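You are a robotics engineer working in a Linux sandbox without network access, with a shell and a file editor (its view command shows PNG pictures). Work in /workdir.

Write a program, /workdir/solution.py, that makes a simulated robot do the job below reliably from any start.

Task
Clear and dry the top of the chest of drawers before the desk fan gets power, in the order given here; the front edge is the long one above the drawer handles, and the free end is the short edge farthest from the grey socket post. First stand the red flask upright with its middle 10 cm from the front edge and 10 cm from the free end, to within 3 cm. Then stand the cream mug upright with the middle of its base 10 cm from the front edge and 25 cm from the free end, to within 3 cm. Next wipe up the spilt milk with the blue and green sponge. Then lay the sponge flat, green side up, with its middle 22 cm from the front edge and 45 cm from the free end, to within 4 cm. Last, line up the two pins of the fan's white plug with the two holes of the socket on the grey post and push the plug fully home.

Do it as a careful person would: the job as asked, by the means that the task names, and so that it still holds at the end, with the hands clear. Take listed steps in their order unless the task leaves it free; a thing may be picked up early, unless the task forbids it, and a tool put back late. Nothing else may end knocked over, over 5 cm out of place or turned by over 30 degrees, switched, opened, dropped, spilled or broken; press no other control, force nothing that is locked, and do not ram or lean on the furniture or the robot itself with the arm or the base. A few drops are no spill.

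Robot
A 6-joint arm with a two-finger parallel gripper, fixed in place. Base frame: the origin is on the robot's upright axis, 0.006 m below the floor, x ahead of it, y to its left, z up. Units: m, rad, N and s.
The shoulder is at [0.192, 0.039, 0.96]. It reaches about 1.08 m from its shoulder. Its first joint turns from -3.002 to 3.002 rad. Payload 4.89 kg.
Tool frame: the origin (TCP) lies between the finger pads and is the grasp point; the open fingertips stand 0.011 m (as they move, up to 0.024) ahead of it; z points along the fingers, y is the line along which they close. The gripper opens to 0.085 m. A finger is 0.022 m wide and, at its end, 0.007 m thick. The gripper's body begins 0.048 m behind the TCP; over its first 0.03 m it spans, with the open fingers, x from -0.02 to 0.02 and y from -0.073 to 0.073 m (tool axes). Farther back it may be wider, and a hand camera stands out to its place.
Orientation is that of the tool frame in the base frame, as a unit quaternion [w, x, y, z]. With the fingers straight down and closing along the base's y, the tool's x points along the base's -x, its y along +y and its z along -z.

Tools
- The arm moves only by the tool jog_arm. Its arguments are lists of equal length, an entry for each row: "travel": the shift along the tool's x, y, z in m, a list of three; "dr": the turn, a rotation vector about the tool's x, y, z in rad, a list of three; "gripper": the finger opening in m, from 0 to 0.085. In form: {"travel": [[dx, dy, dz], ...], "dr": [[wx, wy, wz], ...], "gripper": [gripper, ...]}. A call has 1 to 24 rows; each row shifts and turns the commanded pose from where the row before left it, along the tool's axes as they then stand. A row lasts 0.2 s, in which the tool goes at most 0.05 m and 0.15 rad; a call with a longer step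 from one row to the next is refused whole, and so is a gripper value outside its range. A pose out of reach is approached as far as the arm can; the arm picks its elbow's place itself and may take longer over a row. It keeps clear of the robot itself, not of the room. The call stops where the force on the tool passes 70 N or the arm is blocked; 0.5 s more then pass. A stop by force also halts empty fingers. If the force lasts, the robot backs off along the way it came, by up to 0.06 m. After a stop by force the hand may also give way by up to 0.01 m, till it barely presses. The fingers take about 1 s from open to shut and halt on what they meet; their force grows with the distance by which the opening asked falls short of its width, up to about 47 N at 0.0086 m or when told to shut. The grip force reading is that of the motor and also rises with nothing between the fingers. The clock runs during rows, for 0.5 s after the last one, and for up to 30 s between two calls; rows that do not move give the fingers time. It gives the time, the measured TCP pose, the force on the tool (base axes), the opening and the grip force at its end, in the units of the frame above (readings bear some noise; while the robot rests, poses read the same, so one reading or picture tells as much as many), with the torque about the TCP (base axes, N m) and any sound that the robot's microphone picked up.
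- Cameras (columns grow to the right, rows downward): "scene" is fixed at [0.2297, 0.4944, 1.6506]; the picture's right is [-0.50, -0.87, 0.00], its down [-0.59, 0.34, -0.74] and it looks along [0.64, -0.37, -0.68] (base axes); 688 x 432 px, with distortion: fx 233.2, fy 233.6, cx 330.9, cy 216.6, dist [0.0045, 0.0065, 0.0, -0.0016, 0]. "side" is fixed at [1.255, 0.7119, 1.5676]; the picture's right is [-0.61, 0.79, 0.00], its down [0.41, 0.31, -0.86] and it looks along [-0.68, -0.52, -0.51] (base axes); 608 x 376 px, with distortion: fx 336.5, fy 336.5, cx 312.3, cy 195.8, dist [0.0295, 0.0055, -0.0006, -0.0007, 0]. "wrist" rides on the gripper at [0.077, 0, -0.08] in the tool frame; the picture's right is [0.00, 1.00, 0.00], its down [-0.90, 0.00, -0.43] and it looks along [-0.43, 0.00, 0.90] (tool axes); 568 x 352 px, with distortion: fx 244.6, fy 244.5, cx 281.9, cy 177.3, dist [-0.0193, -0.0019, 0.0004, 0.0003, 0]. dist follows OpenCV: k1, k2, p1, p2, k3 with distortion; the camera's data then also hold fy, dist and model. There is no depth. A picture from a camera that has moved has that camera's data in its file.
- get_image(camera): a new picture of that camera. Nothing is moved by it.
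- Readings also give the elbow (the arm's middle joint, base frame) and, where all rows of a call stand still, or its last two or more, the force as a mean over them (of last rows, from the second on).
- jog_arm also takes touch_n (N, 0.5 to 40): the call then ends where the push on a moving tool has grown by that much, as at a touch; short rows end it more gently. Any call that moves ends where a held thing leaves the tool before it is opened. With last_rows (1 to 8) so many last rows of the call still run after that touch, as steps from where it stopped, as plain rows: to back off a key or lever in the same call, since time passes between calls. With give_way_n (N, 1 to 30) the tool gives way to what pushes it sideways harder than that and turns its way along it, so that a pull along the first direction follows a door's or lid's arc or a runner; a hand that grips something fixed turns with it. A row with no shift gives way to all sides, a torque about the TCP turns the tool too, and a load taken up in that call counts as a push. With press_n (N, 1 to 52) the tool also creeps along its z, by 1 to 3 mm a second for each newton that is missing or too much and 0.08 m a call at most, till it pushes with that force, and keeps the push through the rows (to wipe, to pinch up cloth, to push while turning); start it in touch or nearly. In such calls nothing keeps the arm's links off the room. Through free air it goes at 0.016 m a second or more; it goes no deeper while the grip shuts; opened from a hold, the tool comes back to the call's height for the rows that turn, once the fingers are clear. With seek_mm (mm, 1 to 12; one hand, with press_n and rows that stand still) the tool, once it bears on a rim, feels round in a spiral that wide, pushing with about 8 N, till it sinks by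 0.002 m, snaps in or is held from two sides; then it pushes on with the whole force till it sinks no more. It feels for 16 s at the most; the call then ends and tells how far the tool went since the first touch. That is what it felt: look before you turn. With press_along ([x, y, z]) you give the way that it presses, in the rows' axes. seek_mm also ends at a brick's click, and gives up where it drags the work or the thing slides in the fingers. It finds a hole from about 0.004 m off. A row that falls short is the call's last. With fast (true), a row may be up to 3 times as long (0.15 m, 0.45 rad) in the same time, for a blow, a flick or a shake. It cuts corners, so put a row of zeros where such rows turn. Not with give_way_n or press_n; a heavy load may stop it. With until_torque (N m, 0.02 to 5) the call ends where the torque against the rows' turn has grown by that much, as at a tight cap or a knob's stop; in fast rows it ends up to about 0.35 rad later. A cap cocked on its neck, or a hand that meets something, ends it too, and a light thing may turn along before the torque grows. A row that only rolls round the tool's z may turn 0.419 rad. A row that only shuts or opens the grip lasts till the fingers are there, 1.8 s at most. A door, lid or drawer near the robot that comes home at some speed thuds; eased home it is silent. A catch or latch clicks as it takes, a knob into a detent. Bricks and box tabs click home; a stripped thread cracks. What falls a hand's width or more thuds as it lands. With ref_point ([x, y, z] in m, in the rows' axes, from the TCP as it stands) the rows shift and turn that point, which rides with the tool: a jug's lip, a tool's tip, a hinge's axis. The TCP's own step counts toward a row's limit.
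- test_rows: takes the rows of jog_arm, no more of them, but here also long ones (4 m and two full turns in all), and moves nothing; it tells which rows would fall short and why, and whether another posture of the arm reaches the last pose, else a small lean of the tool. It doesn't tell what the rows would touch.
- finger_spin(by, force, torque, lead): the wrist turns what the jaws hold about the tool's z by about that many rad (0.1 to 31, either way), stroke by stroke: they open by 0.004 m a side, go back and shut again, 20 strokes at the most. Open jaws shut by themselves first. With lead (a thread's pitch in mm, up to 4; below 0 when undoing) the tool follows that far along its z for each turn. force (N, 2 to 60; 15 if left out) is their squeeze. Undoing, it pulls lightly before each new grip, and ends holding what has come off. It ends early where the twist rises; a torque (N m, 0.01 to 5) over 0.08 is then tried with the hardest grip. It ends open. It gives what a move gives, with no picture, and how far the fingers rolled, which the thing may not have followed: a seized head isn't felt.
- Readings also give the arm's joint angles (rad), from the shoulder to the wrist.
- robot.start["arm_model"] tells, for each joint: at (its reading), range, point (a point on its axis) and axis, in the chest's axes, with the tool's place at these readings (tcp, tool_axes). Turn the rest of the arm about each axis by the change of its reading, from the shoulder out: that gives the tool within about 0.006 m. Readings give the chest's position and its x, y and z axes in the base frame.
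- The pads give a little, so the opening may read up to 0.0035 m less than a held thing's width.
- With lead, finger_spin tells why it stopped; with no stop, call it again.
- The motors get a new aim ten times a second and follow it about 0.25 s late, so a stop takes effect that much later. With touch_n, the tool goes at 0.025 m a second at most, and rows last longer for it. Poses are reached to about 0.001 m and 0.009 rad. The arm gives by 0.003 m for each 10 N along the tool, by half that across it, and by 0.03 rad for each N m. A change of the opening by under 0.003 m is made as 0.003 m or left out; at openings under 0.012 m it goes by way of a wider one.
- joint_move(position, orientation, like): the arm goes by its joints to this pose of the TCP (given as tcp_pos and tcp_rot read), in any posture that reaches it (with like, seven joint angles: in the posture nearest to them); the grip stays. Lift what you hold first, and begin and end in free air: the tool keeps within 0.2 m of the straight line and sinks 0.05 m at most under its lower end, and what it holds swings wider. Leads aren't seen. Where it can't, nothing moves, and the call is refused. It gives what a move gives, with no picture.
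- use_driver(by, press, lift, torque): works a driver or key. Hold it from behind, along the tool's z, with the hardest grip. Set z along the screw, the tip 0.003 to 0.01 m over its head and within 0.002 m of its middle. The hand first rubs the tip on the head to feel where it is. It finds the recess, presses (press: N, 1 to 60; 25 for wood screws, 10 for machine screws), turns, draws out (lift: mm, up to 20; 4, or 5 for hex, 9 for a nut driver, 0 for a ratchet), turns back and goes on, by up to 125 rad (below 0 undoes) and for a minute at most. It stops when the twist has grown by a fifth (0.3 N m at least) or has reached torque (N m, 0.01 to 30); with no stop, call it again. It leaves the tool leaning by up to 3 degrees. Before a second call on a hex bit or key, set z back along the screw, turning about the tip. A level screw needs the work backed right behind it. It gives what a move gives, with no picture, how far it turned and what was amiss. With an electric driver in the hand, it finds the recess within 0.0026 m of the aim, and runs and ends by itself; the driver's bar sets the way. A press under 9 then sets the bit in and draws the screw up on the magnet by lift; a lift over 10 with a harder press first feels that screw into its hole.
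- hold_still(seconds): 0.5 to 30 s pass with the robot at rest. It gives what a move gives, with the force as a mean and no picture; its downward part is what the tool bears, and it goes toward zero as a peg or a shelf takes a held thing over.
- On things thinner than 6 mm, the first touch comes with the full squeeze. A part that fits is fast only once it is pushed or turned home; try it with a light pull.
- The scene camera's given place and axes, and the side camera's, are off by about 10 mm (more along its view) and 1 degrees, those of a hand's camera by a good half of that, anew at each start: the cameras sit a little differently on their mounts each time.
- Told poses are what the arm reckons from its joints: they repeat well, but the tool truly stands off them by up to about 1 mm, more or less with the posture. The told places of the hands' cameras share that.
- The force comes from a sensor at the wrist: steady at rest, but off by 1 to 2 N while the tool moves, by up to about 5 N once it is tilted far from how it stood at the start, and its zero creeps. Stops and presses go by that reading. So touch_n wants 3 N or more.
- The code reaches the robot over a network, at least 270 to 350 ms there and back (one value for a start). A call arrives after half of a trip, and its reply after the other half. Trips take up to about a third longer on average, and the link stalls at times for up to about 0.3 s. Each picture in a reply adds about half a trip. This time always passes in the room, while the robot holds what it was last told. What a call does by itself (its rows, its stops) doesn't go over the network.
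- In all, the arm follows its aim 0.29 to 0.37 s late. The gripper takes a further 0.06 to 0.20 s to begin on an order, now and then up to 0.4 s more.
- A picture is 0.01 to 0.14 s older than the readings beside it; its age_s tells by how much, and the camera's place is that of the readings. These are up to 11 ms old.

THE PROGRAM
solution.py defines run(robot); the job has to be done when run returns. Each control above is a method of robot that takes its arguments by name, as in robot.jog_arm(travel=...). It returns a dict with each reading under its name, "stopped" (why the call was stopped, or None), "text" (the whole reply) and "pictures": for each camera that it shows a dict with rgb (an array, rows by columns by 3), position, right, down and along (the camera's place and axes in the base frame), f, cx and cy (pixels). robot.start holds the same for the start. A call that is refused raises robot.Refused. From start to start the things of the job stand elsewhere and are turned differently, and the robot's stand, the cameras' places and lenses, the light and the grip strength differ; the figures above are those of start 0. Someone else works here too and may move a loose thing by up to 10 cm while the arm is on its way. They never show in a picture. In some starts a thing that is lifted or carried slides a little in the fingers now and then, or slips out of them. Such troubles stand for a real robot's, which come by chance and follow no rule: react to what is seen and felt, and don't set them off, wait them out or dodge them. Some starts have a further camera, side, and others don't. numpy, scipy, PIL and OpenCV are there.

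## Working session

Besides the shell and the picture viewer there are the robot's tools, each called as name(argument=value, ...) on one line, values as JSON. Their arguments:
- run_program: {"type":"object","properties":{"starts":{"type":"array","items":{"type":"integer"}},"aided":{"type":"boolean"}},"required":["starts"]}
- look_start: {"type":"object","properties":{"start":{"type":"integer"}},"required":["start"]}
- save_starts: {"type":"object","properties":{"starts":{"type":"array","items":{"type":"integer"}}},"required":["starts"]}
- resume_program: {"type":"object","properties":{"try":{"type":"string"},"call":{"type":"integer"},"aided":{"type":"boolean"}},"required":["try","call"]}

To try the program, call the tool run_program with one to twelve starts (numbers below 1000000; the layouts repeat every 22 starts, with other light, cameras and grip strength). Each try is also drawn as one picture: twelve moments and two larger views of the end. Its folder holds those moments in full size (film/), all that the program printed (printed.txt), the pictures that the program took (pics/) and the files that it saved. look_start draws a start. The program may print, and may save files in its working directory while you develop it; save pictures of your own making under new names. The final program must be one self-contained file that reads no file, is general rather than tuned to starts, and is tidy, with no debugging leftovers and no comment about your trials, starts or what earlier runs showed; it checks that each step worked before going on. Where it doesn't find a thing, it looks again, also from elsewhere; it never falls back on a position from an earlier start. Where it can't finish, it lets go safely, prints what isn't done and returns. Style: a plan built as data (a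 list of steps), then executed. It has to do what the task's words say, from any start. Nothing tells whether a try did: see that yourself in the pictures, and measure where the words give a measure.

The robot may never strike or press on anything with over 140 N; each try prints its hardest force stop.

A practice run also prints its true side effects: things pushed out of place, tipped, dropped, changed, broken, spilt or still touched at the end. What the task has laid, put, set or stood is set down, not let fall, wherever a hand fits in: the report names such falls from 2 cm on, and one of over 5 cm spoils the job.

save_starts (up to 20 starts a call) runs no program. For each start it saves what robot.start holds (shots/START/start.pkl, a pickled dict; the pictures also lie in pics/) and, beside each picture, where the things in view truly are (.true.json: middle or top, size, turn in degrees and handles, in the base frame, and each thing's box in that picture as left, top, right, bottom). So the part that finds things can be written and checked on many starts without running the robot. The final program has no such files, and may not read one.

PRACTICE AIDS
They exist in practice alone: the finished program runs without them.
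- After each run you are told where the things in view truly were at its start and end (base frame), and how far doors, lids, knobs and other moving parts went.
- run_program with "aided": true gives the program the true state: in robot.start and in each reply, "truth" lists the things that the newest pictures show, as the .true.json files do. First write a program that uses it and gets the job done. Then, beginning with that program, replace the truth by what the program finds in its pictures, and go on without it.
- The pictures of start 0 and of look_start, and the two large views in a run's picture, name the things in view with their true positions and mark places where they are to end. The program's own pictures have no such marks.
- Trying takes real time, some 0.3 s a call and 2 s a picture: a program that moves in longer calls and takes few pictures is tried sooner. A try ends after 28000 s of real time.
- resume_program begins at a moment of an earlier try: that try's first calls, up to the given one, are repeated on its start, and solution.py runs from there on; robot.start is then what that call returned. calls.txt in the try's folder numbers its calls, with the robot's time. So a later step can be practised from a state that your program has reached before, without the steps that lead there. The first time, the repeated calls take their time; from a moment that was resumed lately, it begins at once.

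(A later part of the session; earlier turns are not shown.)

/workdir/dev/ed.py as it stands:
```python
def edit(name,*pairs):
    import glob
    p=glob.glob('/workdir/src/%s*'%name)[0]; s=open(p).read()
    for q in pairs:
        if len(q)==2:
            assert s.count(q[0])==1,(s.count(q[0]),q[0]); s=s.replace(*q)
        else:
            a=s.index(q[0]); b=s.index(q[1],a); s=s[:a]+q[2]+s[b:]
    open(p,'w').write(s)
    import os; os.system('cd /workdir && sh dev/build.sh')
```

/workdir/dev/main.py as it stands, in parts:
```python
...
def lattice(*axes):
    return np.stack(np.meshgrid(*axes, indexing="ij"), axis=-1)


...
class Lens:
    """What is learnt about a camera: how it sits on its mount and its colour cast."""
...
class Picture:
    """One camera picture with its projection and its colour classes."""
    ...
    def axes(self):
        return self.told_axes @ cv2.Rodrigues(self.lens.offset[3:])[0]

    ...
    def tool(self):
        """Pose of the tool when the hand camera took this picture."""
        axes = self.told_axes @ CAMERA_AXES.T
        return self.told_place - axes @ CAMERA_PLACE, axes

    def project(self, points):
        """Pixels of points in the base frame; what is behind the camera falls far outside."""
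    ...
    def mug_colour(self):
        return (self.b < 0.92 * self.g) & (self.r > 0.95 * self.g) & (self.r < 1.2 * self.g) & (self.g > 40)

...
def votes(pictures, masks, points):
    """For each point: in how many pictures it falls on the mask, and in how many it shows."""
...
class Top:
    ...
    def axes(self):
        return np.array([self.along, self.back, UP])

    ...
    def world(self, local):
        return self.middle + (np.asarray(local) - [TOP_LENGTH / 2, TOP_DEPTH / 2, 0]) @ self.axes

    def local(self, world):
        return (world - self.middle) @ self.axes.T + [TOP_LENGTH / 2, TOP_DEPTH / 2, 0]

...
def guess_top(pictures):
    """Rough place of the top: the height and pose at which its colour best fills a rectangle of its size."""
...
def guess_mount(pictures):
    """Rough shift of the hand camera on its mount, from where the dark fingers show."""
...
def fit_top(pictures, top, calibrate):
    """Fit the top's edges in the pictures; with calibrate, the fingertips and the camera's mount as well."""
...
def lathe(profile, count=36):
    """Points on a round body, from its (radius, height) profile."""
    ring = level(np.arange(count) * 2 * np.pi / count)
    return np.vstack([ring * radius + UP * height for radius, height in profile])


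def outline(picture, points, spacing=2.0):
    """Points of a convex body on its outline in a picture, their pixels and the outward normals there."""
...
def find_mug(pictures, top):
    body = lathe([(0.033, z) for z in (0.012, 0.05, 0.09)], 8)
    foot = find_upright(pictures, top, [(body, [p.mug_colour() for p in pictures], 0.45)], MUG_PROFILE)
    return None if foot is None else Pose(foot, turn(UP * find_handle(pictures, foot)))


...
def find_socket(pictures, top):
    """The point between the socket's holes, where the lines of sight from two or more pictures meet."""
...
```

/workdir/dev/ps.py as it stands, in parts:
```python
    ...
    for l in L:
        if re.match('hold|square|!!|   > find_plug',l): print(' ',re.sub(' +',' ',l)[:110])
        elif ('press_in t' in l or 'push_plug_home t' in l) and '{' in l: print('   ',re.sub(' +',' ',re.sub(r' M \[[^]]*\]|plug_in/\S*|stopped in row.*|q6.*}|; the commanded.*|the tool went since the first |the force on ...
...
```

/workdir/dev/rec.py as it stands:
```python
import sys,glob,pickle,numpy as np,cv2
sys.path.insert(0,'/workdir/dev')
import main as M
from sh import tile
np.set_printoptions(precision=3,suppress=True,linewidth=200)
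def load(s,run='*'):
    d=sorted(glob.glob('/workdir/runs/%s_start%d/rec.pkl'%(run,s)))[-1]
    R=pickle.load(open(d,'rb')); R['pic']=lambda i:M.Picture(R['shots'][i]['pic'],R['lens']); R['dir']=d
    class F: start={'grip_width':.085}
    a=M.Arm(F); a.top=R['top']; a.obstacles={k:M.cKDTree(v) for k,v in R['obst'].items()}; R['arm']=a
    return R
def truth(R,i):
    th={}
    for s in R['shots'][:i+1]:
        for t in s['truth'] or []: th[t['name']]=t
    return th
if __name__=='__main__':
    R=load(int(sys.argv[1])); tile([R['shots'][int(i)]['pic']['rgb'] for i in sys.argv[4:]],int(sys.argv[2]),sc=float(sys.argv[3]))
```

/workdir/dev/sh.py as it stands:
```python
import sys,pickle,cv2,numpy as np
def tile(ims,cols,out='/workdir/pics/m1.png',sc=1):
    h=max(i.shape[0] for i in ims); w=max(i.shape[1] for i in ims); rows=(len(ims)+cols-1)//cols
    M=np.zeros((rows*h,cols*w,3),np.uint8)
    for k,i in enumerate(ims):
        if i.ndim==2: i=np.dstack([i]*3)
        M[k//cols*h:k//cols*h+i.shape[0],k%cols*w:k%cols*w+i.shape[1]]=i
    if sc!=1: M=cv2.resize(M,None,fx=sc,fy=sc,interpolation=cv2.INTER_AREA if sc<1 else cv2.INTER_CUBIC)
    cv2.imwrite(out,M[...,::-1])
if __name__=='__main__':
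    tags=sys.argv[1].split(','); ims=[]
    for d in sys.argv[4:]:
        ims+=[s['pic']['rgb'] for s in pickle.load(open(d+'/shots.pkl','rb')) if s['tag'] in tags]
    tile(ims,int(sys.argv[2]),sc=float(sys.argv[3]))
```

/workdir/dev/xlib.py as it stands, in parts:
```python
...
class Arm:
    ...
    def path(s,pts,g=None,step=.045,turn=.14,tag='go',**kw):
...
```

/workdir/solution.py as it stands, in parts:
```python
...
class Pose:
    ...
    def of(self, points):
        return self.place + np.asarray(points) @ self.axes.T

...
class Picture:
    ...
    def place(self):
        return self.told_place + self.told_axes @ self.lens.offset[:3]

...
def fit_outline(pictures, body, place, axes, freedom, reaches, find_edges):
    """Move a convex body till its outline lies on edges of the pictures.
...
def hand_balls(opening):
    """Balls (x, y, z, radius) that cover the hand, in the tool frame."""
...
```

```bash
cd /workdir && sed -n 137,270p solution.py; sed -n 592,604p solution.py; grep -n "^POST" -A3 solution.py; cat dev/data.py | head -40; cat dev/build.sh; cat runs/032_start979/pics/052_wrist.json; for d in runs/03[012]_start*; do echo -n "$(basename $d):$(ls $d/pics/*wrist.png | wc -l) "; done
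```

```text
class Lens:
    """What is learnt about a camera: how it sits on its mount and its colour cast."""

    def __init__(self, rgb):
        self.offset = np.zeros(6)
        colours = cv2.blur(rgb.astype(np.float32), (5, 5)).reshape(-1, 3)
        low, high = colours.min(axis=1), colours.max(axis=1)
        pale = colours[(high < 1.25 * low) & (low > 130) & (high < 245)]
        self.gains = np.median(pale[:, 1:2] / pale, axis=0) if len(pale) > 200 else np.ones(3, np.float32)


class Picture:
    """One camera picture with its projection and its colour classes."""

    def __init__(self, data, lens):
        self.lens = lens
        self.rgb = data["rgb"].astype(np.float32) * lens.gains
        self.told_place = np.array(data["position"], float)
        self.told_axes = Rotation.from_matrix(np.array([data["right"], data["down"], data["along"]]).T).as_matrix()
        self.focal = np.array([data["f"], data.get("fy", data["f"])])
        self.middle = np.array([data["cx"], data["cy"]])
        self.dist = np.array(data.get("dist", np.zeros(5)), float)
        self.r, self.g, self.b = cv2.split(cv2.GaussianBlur(self.rgb, (0, 0), 0.8) + 4)

    @property
    def place(self):
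        return self.told_place + self.told_axes @ self.lens.offset[:3]

    @property
    def axes(self):
        return self.told_axes @ cv2.Rodrigues(self.lens.offset[3:])[0]

    @property
    def tool(self):
        """Pose of the tool when the hand camera took this picture."""
        axes = self.told_axes @ CAMERA_AXES.T
        return self.told_place - axes @ CAMERA_PLACE, axes

    def project(self, points):
        """Pixels of points in the base frame; what is behind the camera falls far outside."""
        q = (points - self.place) @ self.axes
        depth = np.maximum(q[..., 2], 0.4 * np.hypot(q[..., 0], q[..., 1]) + 1e-6)
        x, y = q[..., 0] / depth, q[..., 1] / depth
        k1, k2, p1, p2, k3 = self.dist
        r2 = x * x + y * y
        gain = 1 + r2 * (k1 + r2 * (k2 + r2 * k3))
        bent = np.stack([x * gain + 2 * p1 * x * y + p2 * (r2 + 2 * x * x),
                         y * gain + 2 * p2 * x * y + p1 * (r2 + 2 * y * y)], axis=-1)
        return bent * self.focal + self.middle

    def rays(self, pixels):
        bent = ((np.asarray(pixels, float) - self.middle) / self.focal).reshape(-1, 1, 2)
        flat = cv2.undistortPoints(bent, np.eye(3), self.dist).reshape(-1, 2)
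        return unit(np.column_stack([flat, np.ones(len(flat))]) @ self.axes.T)

    def on_plane(self, pixels, point, normal=UP):
        rays = self.rays(pixels)
        return self.place + rays * (((point - self.place) @ normal) / (rays @ normal))[:, None]

    def shows(self, pixels, border=3):
        """Which pixels lie in the picture and clear of the open fingers."""
        size = np.array(self.rgb.shape[1::-1])
        inside = np.all((pixels >= border) & (pixels <= size - 1 - border), axis=-1)
        x, y = np.moveaxis((pixels - self.middle) / self.focal, -1, 0)
        finger = (y > 0.10) & (np.abs(x) > 0.26) & (np.abs(x) < 0.45 + 1.6 * y)
        return inside & ~finger & (y < 0.62)

    def top_colour(self):
        red, warm = self.r - self.g, self.g - self.b
        return (self.r > 1.35 * self.g) & (warm > 0.0) & (warm < 0.5 * red) & ~self.flask_colour()

    def flask_colour(self):
        return (self.r > 2.75 * self.g) & (np.abs(self.g - self.b) < 0.11 * (self.r - self.g))

    def mug_colour(self):
        return (self.b < 0.92 * self.g) & (self.r > 0.95 * self.g) & (self.r < 1.2 * self.g) & (self.g > 40)

    def pale(self):
        return (self.b > 0.78 * self.r) & (self.b < 1.08 * self.r) & (self.g > 95)

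    def grey(self):
        """White things, also where they lie in the shade."""
        return (self.g > 0.8 * self.r) & (self.g > 45)

    def green(self):
        return (self.g > 1.25 * self.r) & (self.g > 1.12 * self.b) & (self.g > 20)

    def blue(self):
        return (self.b > 1.5 * self.r) & (self.b > 1.15 * self.g) & (self.b > 20)


def sample(image, pixels):
    """Values of an image at an array of pixel positions; zero outside."""
    flat = np.clip(pixels.reshape(-1, 2), -9, 9999).astype(np.float32)
    padded = np.resize(flat, (len(flat) // 1024 + 1, 1024, 2))
    values = cv2.remap(image.astype(np.float32, copy=False), padded, None, cv2.INTER_LINEAR)
    return values.reshape(-1, *image.shape[2:])[:len(flat)].reshape(pixels.shape[:-1] + image.shape[2:])


def nearest_edges(image, pixels, normals, reach):
    """Offsets along the normals to the clearest edge, and its strength.

    A one-channel image has to fall along the normal; a colour image may change in any way.
    """
    steps = np.arange(-reach - 1.5, reach + 1.6, 0.5)
    line = pixels[:, None] + steps[:, None] * normals[:, None]
    aside = (normals @ [[0, 1], [-1, 0]])[:, None]
    profile = sum(sample(image, line + k * aside) for k in (-1, 0, 1)) / 3
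    slope = 2 * ndimage.gaussian_filter1d(profile, 1.4, axis=1, order=1, mode="nearest")
    slope = np.linalg.norm(slope, axis=2) if image.ndim == 3 else -slope
    before, here, after = slope[:, :-2], slope[:, 1:-1], slope[:, 2:]
    peaks = np.where((here >= before) & (here > after), np.maximum(here, 0), 0)
    best = np.argmax(peaks * np.exp(-(steps[1:-1] / (reach + 1)) ** 2), axis=1)
    at = np.arange(len(best)), best
    shift = 0.25 * (after[at] - before[at]) / np.maximum(2 * here[at] - before[at] - after[at], 1e-6)
    return steps[best + 1] + np.clip(shift, -0.5, 0.5), peaks[at]


def votes(pictures, masks, points):
    """For each point: in how many pictures it falls on the mask, and in how many it shows."""
    hits, seen = 0, 0
    for picture, mask in zip(pictures, masks):
        pixels = picture.project(points)
        shown = picture.shows(pixels)
        hits, seen = hits + sample(mask, pixels) * shown, seen + shown.astype(int)
    return hits, seen


def biggest_part(mask):
    labels, count = ndimage.label(mask)
    if not count:
        return np.zeros(mask.shape, bool)
    return labels == 1 + np.argmax(np.bincount(labels.ravel())[1:])

# ---------------------------------------------------------------- plug and socket
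# The plug's axes: x along its row of pins, y from its cord to its nose, z from its pins to its back.

def rounded_box(size, rounding):
    ball = lathe([(np.cos(a), np.sin(a)) for a in np.radians([-89, -60, -30, -1, 1, 30, 60, 89])], 16)
    ball = ball @ turn(UP * np.pi / 16)
    return np.sign(ball) * (size / 2 - rounding) + ball * rounding


PLUG_BODY = rounded_box(PLUG, PLUG_ROUNDING)
PIN_TIPS = lattice([-PIN_GAP / 2, PIN_GAP / 2], [0], [-PLUG[2] / 2 - PIN_LENGTH]).reshape(-1, 3)


764:POST = np.vstack([block([0, -0.042, -0.042], [0.022, 0.042, 0.042], 0.005),
765-                  block([0.022, -0.05, -0.2], [0.122, 0.05, 0.07], 0.006),
766-                  block([0.016, -0.056, 0.068], [0.128, 0.056, 0.084], 0.006)])
767-
import glob,pickle,numpy as np
def load(s):
    d=[x for x in glob.glob('/workdir/runs/00[789]_start*') if int(x.split('start')[1])%22==s][0]
    return pickle.load(open(d+'/shots.pkl','rb'))
def truth(S,upto=None):
    th={}
    for s in S[:upto]:
        for t in s['truth']: th[t['name']]=t
    return th
def frame(th):
    c=th['chest top']; so=np.array(th['socket']['centre'])-c['top']
    a=np.arctan2(so[1],so[0])-np.arctan2(.073-.234,.9005-.437)
    u=np.array([np.cos(a),np.sin(a),0]); v=np.array([-u[1],u[0],0])
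    return np.array(c['top'])-u*.437-v*.234,u,v
#!/bin/sh
cat /workdir/src/*.py > /workdir/dev/main.py
{"position": [0.405, -0.1925, 1.1344], "right": [0.707, 0.7072, 0.0052], "down": [0.6364, -0.6395, 0.4314], "along": [0.3085, -0.3017, -0.9022], "f": 244.6, "cx": 281.9, "cy": 177.3, "fy": 244.5, "dist": [-0.0193, -0.0019, 0.0004, 0.0003, 0], "model": "radial", "age_s": 0.03}030_start111:74 030_start112:65 030_start113:69 030_start114:65 030_start115:65 030_start116:72 030_start117:77 030_start118:65 030_start119:67 030_start120:84 030_start121:65 032_start1093:103 032_start1204:65 032_start1317:72 032_start208:72 032_start230:89 032_start301:72 032_start413:65 032_start527:65 032_start642:65 032_start755:68 032_start868:89 032_start979:87 
```

```bash
cd /workdir/dev && ls ../runs | sed 's/_.*//' | uniq -c | tail -5; cat > t_margin.py <<'E'
import sys,glob,json,cv2,numpy as np,pickle,os
from multiprocessing import Pool
import main as m
m.LOG=lambda *a,**k:None
def pics(d):
    out=[];lens=None
    for f in sorted(glob.glob(d+'/pics/*wrist.json'))[1:]:
        j=json.load(open(f)); j['rgb']=cv2.imread(f.replace('.json','.png'))[...,::-1]
        lens=lens or m.Lens(j['rgb']); p=m.Picture(j,lens); p.n=f.split('/')[-1][:3]; out.append(p)
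    c='/tmp/cal_%s.pkl'%d.split('/')[-1]
    if os.path.exists(c):
        top,lens.offset=pickle.load(open(c,'rb'))
    else:
        for k in (1,2,3):
            top=m.guess_top(out[:k])
            if top and (top:=m.fit_top(out[:k],top,False)): break
        m.guess_mount(out[:k+8]); top=m.fit_top(out[:k+8],top,True); pickle.dump((top,lens.offset),open(c,'wb'))
    return out,top
def one(d):
    P,top=pics(d); s=d.split('start')[1]+': '
    fo=m.fit_outline; rec=[]
    def spy(*a):
        r=fo(*a); rec.append(r[2]); return r
    m.fit_outline=spy
    for p in P:
        h=p.tool[0][2]-top.height
        if .118<h<.142 or (.16<h<.172):
            if top.local(p.tool[0])[0]>.72: continue
            rec.clear(); r=m.find_mug([p],top)
            body=m.lathe([(0.033,z) for z in (0.012,0.05,0.09)],8)
            spots=top.world(m.lattice(np.arange(0,.88,.006),np.arange(0,.47,.006),[0])).reshape(-1,3)
            hits,seen=m.votes([p],[p.mug_colour()],spots[:,None]+body)
            sh=(hits.sum(1)/(seen.sum(1)+.15*24)).max()
            s+='%s %.2f/%s%s | '%(p.n,sh,'%.2f'%rec[0] if rec else '-','' if r else ' FAIL')
    m.fit_outline=fo
    return s+str(np.round(P[0].lens.gains,2))
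if __name__=='__main__':
    ds=sorted(sum([glob.glob('/workdir/runs/%s_start*'%r) for r in sys.argv[1:]],[]))
    with Pool(6) as p:
        for s in p.map(one,ds): print(s)
E
sh build.sh; time python t_margin.py 029 030 031 032
```

```text
      1 027
      8 028
     11 029
     11 030
     12 032
100: 053 0.74/0.85 | 055 0.80/0.78 | 075 0.83/0.59 | 199 0.22/- FAIL | 207 0.38/- FAIL | 211 0.13/- FAIL | 235 0.22/- FAIL | 241 0.21/- FAIL | 243 0.44/- FAIL | [1.03 1.   0.99]
101: 057 0.87/0.81 | 078 0.83/0.84 | 205 0.64/0.58 | 236 0.18/- FAIL | 244 0.51/0.35 FAIL | [0.99 1.   1.06]
102: 056 0.72/0.61 | 077 0.83/0.48 | 226 0.18/- FAIL | 232 0.20/- FAIL | 235 0.38/- FAIL | 253 0.58/0.78 | [1.   1.   0.97]
103: 065 0.83/0.61 | 083 0.87/0.66 | [1.01 1.   1.04]
104: 053 0.79/0.81 | 072 0.82/0.82 | [1.03 1.   0.98]
105: 055 0.80/0.68 | 076 0.83/0.65 | [1.01 1.   1.01]
106: 061 0.80/0.82 | 063 0.83/0.69 | 083 0.76/0.80 | 210 0.68/0.71 | [1.01 1.   1.  ]
107: 054 0.82/0.69 | 075 0.81/0.70 | [1.   1.   0.99]
108: 052 0.77/0.71 | 073 0.80/0.75 | 196 0.11/- FAIL | [0.97 1.   1.01]
109: 052 0.84/0.59 | 073 0.87/0.64 | 198 0.04/- FAIL | 200 0.75/0.74 | [1.03 1.   1.01]
110: 052 0.83/0.74 | 073 0.80/0.80 | [0.99 1.   1.03]
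111: 053 0.82/0.68 | 064 0.81/0.65 | 084 0.80/0.74 | 239 0.22/- FAIL | 246 0.22/- FAIL | [1.07 1.   0.95]
112: 056 0.85/0.67 | 076 0.80/0.73 | [1.   1.   0.99]
113: 064 0.80/0.51 | 076 0.83/0.50 | 095 0.81/0.56 | [1.01 1.   1.  ]
114: 052 0.81/0.60 | 072 0.87/0.60 | [1.01 1.   1.  ]
115: 054 0.77/0.69 | 075 0.83/0.75 | [1.03 1.   0.97]
116: 054 0.78/0.71 | 075 0.87/0.70 | 199 0.66/0.71 | 226 0.18/- FAIL | [1.   1.   0.99]
117: 054 0.82/0.68 | 075 0.86/0.79 | [0.98 1.   0.99]
118: 052 0.82/0.72 | 073 0.87/0.78 | 198 0.69/0.82 | [1.03 1.   0.99]
119: 062 0.85/0.73 | 082 0.77/0.80 | [0.98 1.   1.03]
120: 053 0.79/0.72 | 074 0.77/0.72 | [1.09 1.   0.96]
121: 051 0.77/0.69 | 071 0.87/0.72 | 196 0.08/- FAIL | 198 0.81/0.72 | [1.01 1.   0.98]
1093: 051 0.83/0.59 | 069 0.87/0.65 | 257 0.22/- FAIL | 285 0.22/- FAIL | 311 0.22/- FAIL | [0.99 1.   0.97]
1204: 051 0.80/0.71 | 070 0.79/0.78 | [1.   1.   0.98]
1317: 054 0.86/0.63 | 075 0.87/0.67 | [0.96 1.   1.03]
208: 052 0.75/0.70 | 073 0.80/0.72 | [1.   1.   0.99]
230: 052 0.83/0.72 | 073 0.80/0.71 | [1.02 1.   0.95]
301: 053 0.83/0.67 | 071 0.87/0.71 | [1.02 1.   1.  ]
413: 055 0.83/0.64 | 076 0.83/0.62 | [1.04 1.   0.98]
527: 053 0.83/0.72 | 074 0.87/0.77 | 200 0.03/- FAIL | 202 0.74/0.67 | [1.   1.   1.02]
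642: 050 0.83/0.68 | 070 0.87/0.72 | [0.98 1.   1.01]
755: 054 0.85/0.59 | 067 0.83/0.50 | 086 0.87/0.65 | [0.98 1.   1.  ]
868: 053 0.68/0.67 | 074 0.77/0.68 | 266 0.22/- FAIL | 273 0.26/- FAIL | 275 0.32/- FAIL | [0.99 1.   0.99]
979: 052 0.72/0.30 FAIL | 076 0.78/0.29 FAIL | 098 0.76/0.67 | 109 0.77/0.69 | 122 0.74/0.70 | 137 0.87/0.72 | 258 0.07/- FAIL | 260 0.78/0.66 | [0.98 1.   1.02]
real	1m11.337s
user	2m9.522s
sys	0m9.001s
```

```bash
cd /workdir/dev && cat > t_m2.py <<'E'
from t_margin import *
from sh import tile
P,top=pics('/workdir/runs/032_start979'); ims=[]
fo=m.fit_outline; rec=[]
def spy(*a):
    r=fo(*a); rec.append((a[2],r[0],r[2])); return r
m.fit_outline=spy
for p in P:
    if p.n in('052','076','098'):
        rec.clear(); m.find_mug([p],top); a,b,f=rec[0]; print(p.n,a,b,f)
        im=np.clip(p.rgb,0,255).astype(np.uint8); im=cv2.resize(im,None,fx=2,fy=2,interpolation=cv2.INTER_CUBIC)
        for foot,c in((a,(0,0,255)),(b,(0,255,0))):
            for q in m.outline(p,foot+m.lathe(m.MUG_PROFILE),5)[1]: cv2.circle(im,tuple((q*2+.5).astype(int)),1,c,-1)
        ims+=[im[100:520,330:730]]
tile(ims,3,out='/workdir/pics/m2.png')
E
python t_m2.py
```

```text
052 [ 0.48496075 -0.24635185  0.9174183 ] [ 0.48230733 -0.24789627  0.9174183 ] 0.29714285714285715
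076 [ 0.48496075 -0.24635185  0.9174183 ] [ 0.48323435 -0.24796212  0.9174183 ] 0.28901734104046245
098 [ 0.46697843 -0.24559989  0.9174183 ] [ 0.45901924 -0.24534796  0.9174183 ] 0.6699507389162561
```

View /workdir/pics/m2.png

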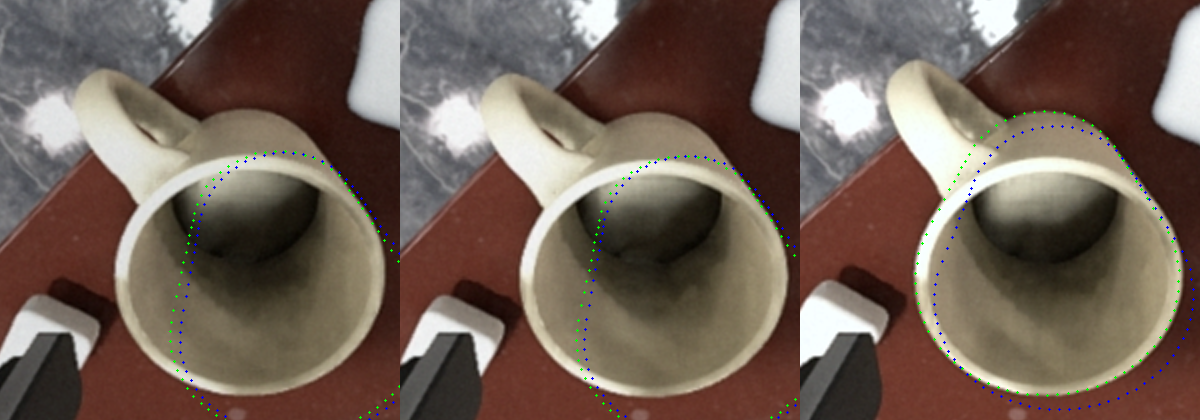

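```bash
cd /workdir/dev && python - <<E
import glob,cv2,json,numpy as np
from sh import tile
ims=[]
for f in sorted(glob.glob('/workdir/runs/032_start1093/pics/*wrist.png')):
    n=int(f.split('/')[-1][:3]); j=json.load(open(f.replace('.png','.json')))
    if n>170 and j['position'][2]<1.085:
        im=np.ascontiguousarray(cv2.imread(f)[30:330,110:460,::-1]); cv2.putText(im,str(n),(4,30),0,1.,(255,255,0),2); ims.append(im)
print(len(ims)); tile(ims,6,out='/workdir/pics/m2.png',sc=.72)
E
cat wrapper.py; cat wrapper_plug.py; grep -n "LOG" ../src/*.py | cut -c1-200
```

```text
8
import sys; sys.path.insert(0,'/workdir/dev')
import harness
def run(robot): harness.run(robot)
import sys; sys.path.insert(0,'/workdir/dev')
import harness
M=harness.M
M.PLAN[:]=[s for s in M.PLAN if 'milk' not in s.aim and 'sponge' not in s.aim]
def run(robot): harness.run(robot)
../src/60_job.py:162:            LOG('green', hits.sum(), seen.sum())
../src/60_job.py:391:        LOG('hold', *self.debug, np.round(find_plug.debug, 2))
../src/60_job.py:410:        LOG('square', np.degrees(np.arccos(abs(self.hold.axes[0, 1]))).round(), arm.width, self.hold.place, self.hold.axes[:, 2].round(2), max(refind_plug.debug))
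../src/60_job.py:422:        LOG('held', *fit_held_plug.debug)
../src/60_job.py:442:            LOG(self.photograph() and '')
../src/60_job.py:509:            LOG('home', self.top.local((self.seated() @ self.hold).place))
```

View /workdir/pics/m2.png

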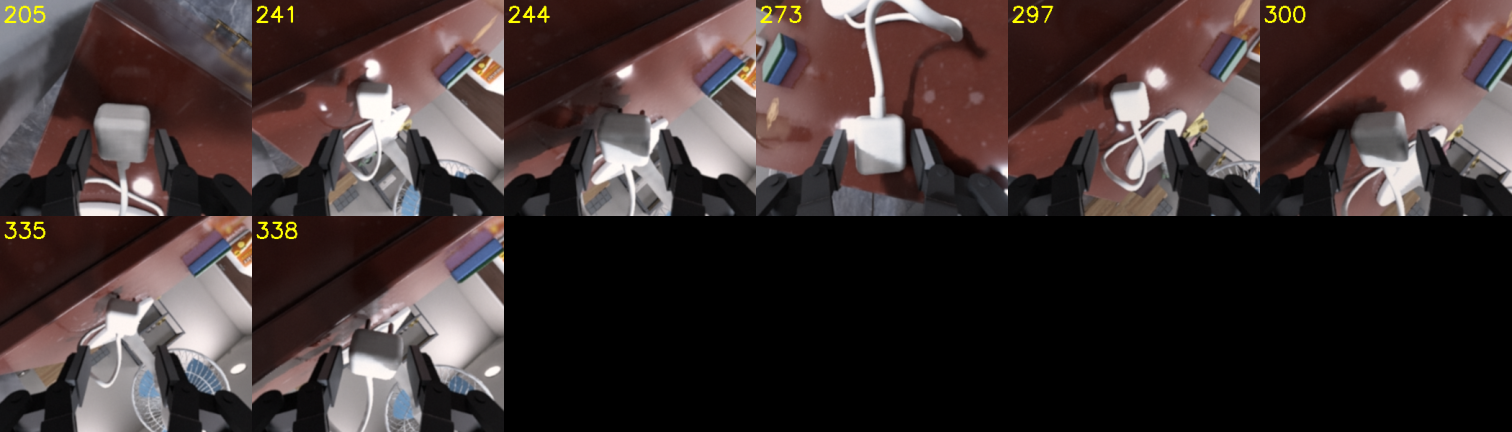

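```bash
cd /workdir/dev && cat t_pg.py; echo ------; cat touch.py; echo ------; cat harness.py | head -50; ls ../runs/032_start230; sed -n 1,3p ../runs/032_start230/calls.txt
```

```text
from why import *
for s in range(22):
    j,P,S=job(s); c=M.find_cord([M.Picture(x['pic'],j.lens) for x in S if x['tag']=='plug'],j.top,P); t=time.time(); f=j.arm.obstacles['clutter']; j.slack_turn=M.unwinding(P,c,f.data[f.query(P.place)[1]])
    try: j.choose_plug_grasp(P,c); print(s,*j.debug,'t%.1f'%(time.time()-t))
    except M.Setback as e: print(s,e)
------
from rec import *
import re
for s,run in ((32,'024'),(54,'028')):
    R=load(s,run); L=open(R['dir'].replace('rec.pkl','log.txt')).read().split('\n'); a=R['arm']; top=R['top']
    for i,l in enumerate(L):
        if 'take_plug t' in l and "'touch_n': 6" in l:
            k=int([x for x in L[:i] if 'PIC' in x][-1].split()[-1]); m=re.search(r't\d+ \[(.*?)\].* g (\S+)',l)
            P=M.Pose(top.world(np.array(m[1].split(),float)),R['pic'](k).tool[1]); w=float(m[2]); B=M.hand_balls(w)
            d,j=a.obstacles['post'].query(P.of(B[:,:3])); b=np.argmin(d-B[:,3])
            low=top.local(P.of(B[:,:3])); g=np.hypot(np.minimum(low[:,1],0),np.maximum(low[:,2],0))-B[:,3]
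            print(s,'TOUCH' if 'stopped' in l else 'free ','w',w,'post gap %.4f'%(d-B[:,3])[b],'at tool',P.inverse().of(a.obstacles['post'].data[j[b]]),'top',top.local(a.obstacles['post'].data[j[b]]),'| chest gap %.3f'%g.min(),B[np.argmin(g),:3])
------
import sys, pickle, inspect, numpy as np, time, traceback
import main as M
np.set_printoptions(precision=4,suppress=True,linewidth=200)
SKIP=('time','tcp_pos','tcp_rot','wrist_force','moment','grip_width','finger_force','joint angles','elbow','chest position','chest axes',"joints allow a turn about the tool's z of")
def where():
    f=sys._getframe(); n=[]
    while f:
        if f.f_code.co_filename.endswith('main.py') and f.f_code.co_name not in('run','attempt','jog','follow','photograph','<listcomp>'): n.append(f.f_code.co_name)
        f=f.f_back
    return '/'.join(n[::-1])
class Proxy:
    def __init__(s,r):
        s.r=r; s.start=r.start; s.Refused=r.Refused; s.L=open('log.txt','w'); s.shots=[]; s.n=0; s.last=r.start; s.job=None; s.calls=[]
    def log(s,*a): print(*a,file=s.L,flush=True)
    def get_image(s,**k):
        r=s.r.get_image(**k); s.n+=1
        s.shots.append(dict(n=s.n,tag=where(),pic=r['pictures'][k['camera']],width=s.last['grip_width'],truth=r.get('truth')))
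        r['pictures'][k['camera']]['idx']=len(s.shots)-1
        s.log(s.n,where(),'PIC',len(s.shots)-1); return r
    def __getattr__(s,name):
        def call(**k):
            r=s.last=getattr(s.r,name)(**k); s.n+=1; p=np.array(r['tcp_pos'])
            if s.job and s.job.top: p=s.job.top.local(p)
            ex=[l for l in r['text'].split('\n') if l.split(':')[0] not in SKIP and not l.startswith('mean force')]
            s.log(s.n,where(),'t%.0f'%r['time'],p,'F',np.round(r['wrist_force'],1),'M',np.round(r['moment'],2),'g',r['grip_width'],round(r['finger_force']),'q6 %.2f'%r['joint angles'][6],{a:b for a,b in k.items() if a not in('travel','dr','gripper','press_along')} or '',ex or '')
            return r
        return call
def run(robot,hook=None):
    P=Proxy(robot); M.LOG=P.log; init=M.Job.__init__; pinit=M.Picture.__init__
    def ini(j,r): init(j,r); P.job=j
    def pini(p,d,l): pinit(p,d,l); p.idx=d.get('idx')
    M.Job.__init__=ini; M.Picture.__init__=pini
    def show(r):
        t=P.job.top
        if isinstance(r,M.Pose): return 'at %s xyaw %.0f nose %.1f roll %.1f zup %.2f'%(t.local(r.place),np.degrees(M.wrap(M.heading(r.axes[:,0])-M.heading(t.along))),np.degrees(np.arcsin(r.axes[2,1])),np.degrees(np.arcsin(r.axes[2,0])),r.axes[2,2])
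        if isinstance(r,np.ndarray) and r.shape==(3,): return t.local(r)
        if isinstance(r,np.ndarray) and r.ndim==2 and r.shape[1]==3: return (len(r),t.local(r).min(0),t.local(r).max(0)) if len(r) else 0
        return r
    def wrapf(f):
        def g(*a,**k):
            r=f(*a,**k); P.log('   >',f.__name__,show(r)); P.calls.append((f.__name__,[p.idx for p in a[0]] if isinstance(a[0],list) else a[0].idx,r,[x for x in a[1:] if not callable(x)])); return r
        g.__name__=f.__name__; return g
    for n in ('find_milk','find_socket','find_plug','find_cord','fit_held_plug','refind_plug'):
        if hasattr(M,n): setattr(M,n,wrapf(getattr(M,n)))
    for v in list(vars(M).values()):
        if isinstance(v,M.Thing) and v.find: v.find=wrapf(v.find)
    M.print=lambda *a:(P.log('!!',*a),print(*a))
    t=time.process_time()
    try: (hook or M.run)(P)
    except Exception: P.log('!!',traceback.format_exc()); print(traceback.format_exc()[-600:])
calls.txt
film
film.png
pics
printed.txt
solution.py
1 2.6 s jog_arm
2 2.9 s get_image
3 8.1 s jog_arm
```

```bash
cd /workdir/dev && cat > touch2.py <<'E'
from rec import *
import re
for s,run in ((32,'024'),(54,'028')):
    R=load(s,run); L=open(R['dir'].replace('rec.pkl','log.txt')).read().split('\n'); a=R['arm']; top=R['top']
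    for i,l in enumerate(L):
        if l.startswith('hold') or '> find_plug' in l: print('   ',l[:170])
        if 'take_plug t' in l and "'touch_n': 6" in l:
            k=int([x for x in L[:i] if 'PIC' in x][-1].split()[-1])
            g=lambda l:[np.array(x.split(),float) for x in re.findall(r'\[([-\d. ]+)\]',l)[:3]]
            p,F,T=g(l); p0,F0,T0=g(L[i-1]); A=R['pic'](k).tool[1]
            F=(F-F0); T=(T-T0)
            print(s,'TOUCH' if 'stopped' in l else 'free',p,'went %.3f'%np.linalg.norm(p-p0),'Ftop',(top.axes@F).round(1),'Ftool',(F@A).round(1),'pt',(np.cross(F,T)/(F@F+1e-9)@A).round(3),'z',top.axes@A[:,2])
E
python touch2.py; python touch.py
```

```text
       > find_plug at [0.8591 0.0866 0.0303] xyaw -162 nose -0.6 roll 0.7 zup 1.00
    hold 7.64 21 0.2 | 90 -60 -16 -20 0 0.005 0 0 q6 2.4 park [0.89 1.01]
32 free [0.855 0.074 0.04 ] went 0.038 Ftop [ 0.2 -0.1  0.2] Ftool [ 0.1  0.2 -0.1] pt [-0.025 -0.02  -0.074] z [ 0.302  0.824 -0.479]
       > find_plug at [0.859  0.0865 0.0303] xyaw -162 nose 0.0 roll 0.1 zup 1.00
    hold 7.93 21 0.2 | -90 60 16 -20 0.008 0.007 0 0 q6 -0.7 park [0.94 1.12]
32 TOUCH [0.855 0.061 0.043] went 0.032 Ftop [-0.9 -0.2 -0.2] Ftool [ 0.3  0.8 -0.4] pt [-0.006 -0.041 -0.096] z [ 0.308  0.82  -0.483]
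       > find_plug at [0.8591 0.0865 0.0305] xyaw -162 nose 0.1 roll 1.1 zup 1.00
    hold 8.74 21 0.2 | 90 -60 -16 -20 0 0.004 0 0 q6 2.4 park [0.94 1.09]
32 free [0.855 0.075 0.04 ] went 0.039 Ftop [0.1 0.  0.2] Ftool [ 0.2  0.1 -0.1] pt [-0.076  0.02  -0.168] z [ 0.302  0.816 -0.493]
       > find_plug at [0.8589 0.0864 0.0307] xyaw -162 nose 0.0 roll 0.2 zup 1.00
    hold 8.91 21 0.2 | -90 60 16 -20 0.008 0.007 0 0 q6 -0.7 park [0.94 1.09]
32 TOUCH [0.855 0.064 0.041] went 0.037 Ftop [-2.6  1.2 -0.5] Ftool [-0.1  2.9  0.4] pt [-0.005  0.006 -0.04 ] z [ 0.309  0.822 -0.478]
       > find_plug at [0.8591 0.0864 0.0304] xyaw -162 nose -0.3 roll -0.2 zup 1.00
    hold 8.87 21 0.2 | -90 -20 24 10 0 0.004 0 30 q6 -1.4 park [0.94 1.07]
32 free [0.852 0.088 0.045] went 0.039 Ftop [-0.3 -0.6  0. ] Ftool [ 0.4  0.5 -0.1] pt [-0.013 -0.016 -0.145] z [ 0.505 -0.079 -0.86 ]
       > find_plug at [0.7881 0.0719 0.0273] xyaw 173 nose -26.7 roll 0.6 zup 0.89
    hold 0.02 8 0.325 | -90 20 0 0 0 0.034 0 0 q6 -1.0  [0.94 1.15]
32 free [0.786 0.059 0.04 ] went 0.039 Ftop [ 0.1 -0.2 -0.1] Ftool [ 0.2 -0.1 -0.1] pt [-0.01   0.041 -0.11 ] z [ 0.077  0.723 -0.687]
       > find_plug at [0.8585 0.0862 0.032 ] xyaw -162 nose -0.0 roll 1.7 zup 1.00
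    hold 8.9 35 0.15 | -90 60 32 0 0.008 0.003 0 0 q6 -0.9 park [0.87 0.95]
54 TOUCH [0.854 0.058 0.044] went 0.029 Ftop [-3.4 -1.2 -1. ] Ftool [ 1.   3.3 -1.5] pt [-0.009 -0.027 -0.066] z [ 0.261  0.86  -0.438]
       > find_plug at [0.8586 0.0861 0.0323] xyaw -163 nose 0.8 roll 0.2 zup 1.00
    hold 8.81 36 0.15 | 90 -60 -24 -10 0.008 0.005 0 0 q6 2.3 park [0.95 1.06]
54 TOUCH [0.855 0.062 0.044] went 0.033 Ftop [-1.2 -0.3 -0.7] Ftool [-0.7 -1.2 -0.3] pt [ 0.002  0.015 -0.062] z [ 0.307  0.829 -0.467]
       > find_plug at [0.8586 0.0862 0.0322] xyaw -163 nose 0.7 roll 1.3 zup 1.00
    hold 9.28 36 0.2 | 90 10 -32 0 0 0.003 0 0 q6 1.9 park [0.95 1.04]
54 free [0.851 0.086 0.045] went 0.040 Ftop [-0.2  0.2 -0.2] Ftool [ 0.3 -0.2  0.1] pt [-0.009 -0.029 -0.055] z [ 0.532 -0.    -0.846]
       > find_plug at [0.8548 0.0817 0.0271] xyaw -170 nose -14.9 roll -49.9 zup 0.59
    hold 1.05 23 0.15 | 90 -10 8 0 -0.008 0.01 0 0 q6 1.7  [0.92 1.02]
54 free [0.844 0.078 0.04 ] went 0.040 Ftop [0.2 0.2 0. ] Ftool [0.  0.2 0.2] pt [ 0.05   0.021 -0.028] z [ 0.437  0.632 -0.64 ]
       > find_plug at [0.7907 0.0701 0.0287] xyaw 171 nose -27.2 roll 0.5 zup 0.89
    hold 0.02 37 0.25 | -90 20 0 0 0 0.035 0 0 q6 -0.9  [0.93 1.1 ]
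54 free [0.789 0.058 0.041] went 0.040 Ftop [-0.5 -0.1  0.5] Ftool [-0.2  0.5 -0.5] pt [ 0.027 -0.066 -0.08 ] z [ 0.111  0.727 -0.677]
32 free  w 0.0547 post gap 0.0052 at tool [ 0.023  0.054 -0.044] top [0.893 0.034 0.087] | chest gap 0.018 [-0.007 -0.031  0.016]
32 TOUCH w 0.0547 post gap 0.0080 at tool [-0.026 -0.05  -0.031] top [0.893 0.034 0.087] | chest gap 0.020 [0.007 0.031 0.016]
32 free  w 0.0547 post gap 0.0036 at tool [ 0.022  0.054 -0.045] top [0.893 0.034 0.087] | chest gap 0.017 [-0.007 -0.031  0.016]
32 TOUCH w 0.0547 post gap 0.0082 at tool [-0.003 -0.069 -0.017] top [0.915 0.032 0.061] | chest gap 0.019 [0.007 0.031 0.016]
32 free  w 0.0527 post gap 0.0047 at tool [ 0.011 -0.061 -0.018] top [0.893 0.113 0.087] | chest gap 0.012 [-0.007  0.03   0.016]
32 free  w 0.0459 post gap 0.0476 at tool [-0.026 -0.109 -0.042] top [0.893 0.034 0.087] | chest gap 0.018 [ 0.007 -0.027  0.017]
54 TOUCH w 0.0559 post gap 0.0041 at tool [-0.022 -0.052 -0.029] top [0.893 0.034 0.088] | chest gap 0.019 [0.007 0.032 0.016]
54 TOUCH w 0.0564 post gap 0.0049 at tool [ 0.022  0.052 -0.032] top [0.893 0.034 0.088] | chest gap 0.019 [-0.007 -0.032  0.015]
54 free  w 0.0524 post gap 0.0033 at tool [-0.005  0.061 -0.015] top [0.893 0.103 0.088] | chest gap 0.010 [ 0.007 -0.03   0.016]
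54 free  w 0.0479 post gap 0.0135 at tool [-0.017  0.066 -0.015] top [0.893 0.069 0.088] | chest gap 0.003 [-0.007 -0.028  0.017]
54 free  w 0.0461 post gap 0.0479 at tool [-0.031 -0.106 -0.037] top [0.893 0.034 0.088] | chest gap 0.020 [ 0.007 -0.027  0.017]
```

```bash
cd /workdir/dev && python t_pg.py > /tmp/pg_old.txt 2>&1; sed -n 762,768p ../solution.py; python - <<'E'
from ed import edit
edit('30',("""    foot, _, fitting = fit_outline(pictures, lathe(profile), foot, np.eye(3), np.eye(6)[:, :2] * 0.01,
                                   (10, 6, 3, 2), colour_edges)
""","""    fits = [fit_outline(pictures, lathe(profile), guess, np.eye(3), np.eye(6)[:, :2] * 0.01, (10, 6, 3, 2),
                        colour_edges) for guess in [foot, *(foot + lathe([(0.015, 0)], 6))]]
    foot, _, fitting = max(fits, key=lambda fit: fit[2])
"""))
edit('40',("POST = np.vstack(","PLATE_CORNERS = lattice([0], [-0.042, 0.042], [-0.042, 0.042]).reshape(-1, 3)\nPOST = np.vstack("))
edit('60',("""        best = np.inf, None
        choices = itertools.product((-90, 90)""","""        best = np.inf, None
        corners = cKDTree(self.socket + PLATE_CORNERS @ self.top.axes)
        choices = itertools.product((-90, 90)"""),
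("""            too_low = max(self.top.height + 0.007 - grasp.of(hand_balls(opening)[:, :3])[:, 2].min(), 0)
""","""            hand = hand_balls(opening)
            too_low = max(self.top.height + 0.007 - grasp.of(hand[:, :3])[:, 2].min(), 0)
"""),
("""            cost += 2 * sum(np.linalg.norm(turn_between""","""            cost += 500 * max(0.012 - (corners.query(grasp.of(hand[:, :3]))[0] - hand[:, 3]).min(), 0)
            cost += 2 * sum(np.linalg.norm(turn_between"""))
E
python t_pg.py > /tmp/pg_new.txt 2>&1; diff <(sed 's/ t[0-9.]*$//' /tmp/pg_old.txt) <(sed 's/ t[0-9.]*$//' /tmp/pg_new.txt); grep -n "self.debug =" ../src/60_job.py | cut -c1-330
cat > t_cmp.py <<'E'
from t_margin import *
import solution_v1 as o, time
def two(d):
    P,top=pics(d); out=[]
    sets=[('S',P[:9],'find_mug'),('S',P[:9],'find_flask')]
    for p in P:
        h=p.tool[0][2]-top.height
        if int(p.n)<140 and .118<h<.142 and m.find_mug([p],top): sets.append((p.n,[p],'find_mug'))
        if 30<int(p.n)<66 and .275<h<.305 and top.local(p.tool[0])[0]<.6: sets.append((p.n,[p],'find_flask'))
    for n,ps,f in sets:
        a=getattr(o,f)(ps,top); t=time.process_time(); b=getattr(m,f)(ps,top)
        out.append((d.split('start')[1],n,f,np.nan if not(a and b) else 1000*np.linalg.norm(a.place-b.place),bool(a),bool(b),time.process_time()-t,b and b.place.round(4),a and a.place.round(4)))
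    return out
ds=sorted(sum([glob.glob('/workdir/runs/%s_start*'%r) for r in ('029','030','032')],[]))
with Pool(6) as p: R=sum(p.map(two,ds),[])
for f in('find_mug','find_flask'):
    for S in(0,1):
        e=[r[3] for r in R if r[2]==f and (r[1]=='S')==S]; print(f,'survey' if S else 'close',len(e),np.nanpercentile(e,[50,90,100]).round(2),'cpu',round(max(r[6] for r in R if r[2]==f and (r[1]=='S')==S),2))
for r in R:
    if not r[3]<1.2: print(r)
E
python t_cmp.py
```

```text
# The socket's plate and its post, about the point between the holes, in the top's axes.
POST = np.vstack([block([0, -0.042, -0.042], [0.022, 0.042, 0.042], 0.005),
                  block([0.022, -0.05, -0.2], [0.122, 0.05, 0.07], 0.006),
                  block([0.016, -0.056, 0.068], [0.128, 0.056, 0.084], 0.006)])


8c8
< 7 1.34 -64 0.175 | 90 -10 0 0 -0.008 0.002 0 0 q6 0.9 
---
> 7 1.34 -64 0.175 | 90 -10 -8 0 -0.008 0.007 0 0 q6 0.9 
11c11
< 10 8.8 25 0.2 | 90 -60 -16 -20 0 0.004 0 0 q6 2.5 park
---
> 10 10.35 25 0.2 | -90 60 16 -20 0.008 0.004 0 0 q6 -0.7 park
119:                    self.debug = np.degrees([yaw, lean, cant]), room
382:                self.debug = round(cost, 2), round(np.degrees(self.slack_turn)), unwinding.debug, '|', yaw, lean, cant, skew, shift, round(room, 3), pinched, brushed, 'q6', round(roll_of(grasp), 1), 'park' * (not self.can_insert(grasp, hold))
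find_mug close 77 [0.   0.39 0.96] cpu 0.1
find_mug survey 34 [0.   0.   0.02] cpu 0.59
find_flask close 71 [0.   0.1  0.57] cpu 0.13
find_flask survey 34 [0.01 0.1  0.97] cpu 0.86
('979', '052', 'find_mug', nan, False, True, 0.06825683199999943, array([ 0.4594, -0.2455,  0.9174]), None)
('979', '076', 'find_mug', nan, False, True, 0.06729511200000005, array([ 0.4592, -0.2454,  0.9174]), None)
```

```bash
cd /workdir/dev && cat > t_post.py <<'E'
from t_margin import *
from sh import tile
import itertools
P,top=pics('/workdir/runs/032_start868'); ims=[]
so=m.find_socket(P[9:11],top); print(top.local(so))
boxes=[([0,-.042,-.042],[.022,.042,.042]),([.022,-.05,-.2],[.122,.05,.07]),([.016,-.056,.068],[.128,.056,.084])]
late=[p for p in P if int(p.n)>180 and p.place[2]-top.height<.19]
for p in P[9:11]+late[:4]:
    im=np.clip(p.rgb,0,255).astype(np.uint8); im=cv2.resize(im,None,fx=2,fy=2,interpolation=cv2.INTER_CUBIC)
    for lo,hi in boxes:
        C=np.array(list(itertools.product(*zip(lo,hi))))
        for a,b in itertools.combinations(C,2):
            if (a!=b).sum()==1:
                for q in p.project(so+np.linspace(a,b,14)@top.axes): cv2.circle(im,tuple((q*2+.5).astype(int)),2,(255,0,0),-1)
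    c=np.clip((p.project(so)*2).astype(int),[300,300],[836,404]); im=np.ascontiguousarray(im[c[1]-300:c[1]+300,c[0]-300:c[0]+300]); cv2.putText(im,p.n,(4,30),0,1.,(255,255,0),2); ims.append(im)
tile(ims,3,out='/workdir/pics/m2.png',sc=.7)
E
python t_post.py
```

```text
[0.892188   0.07730176 0.12998017]
```

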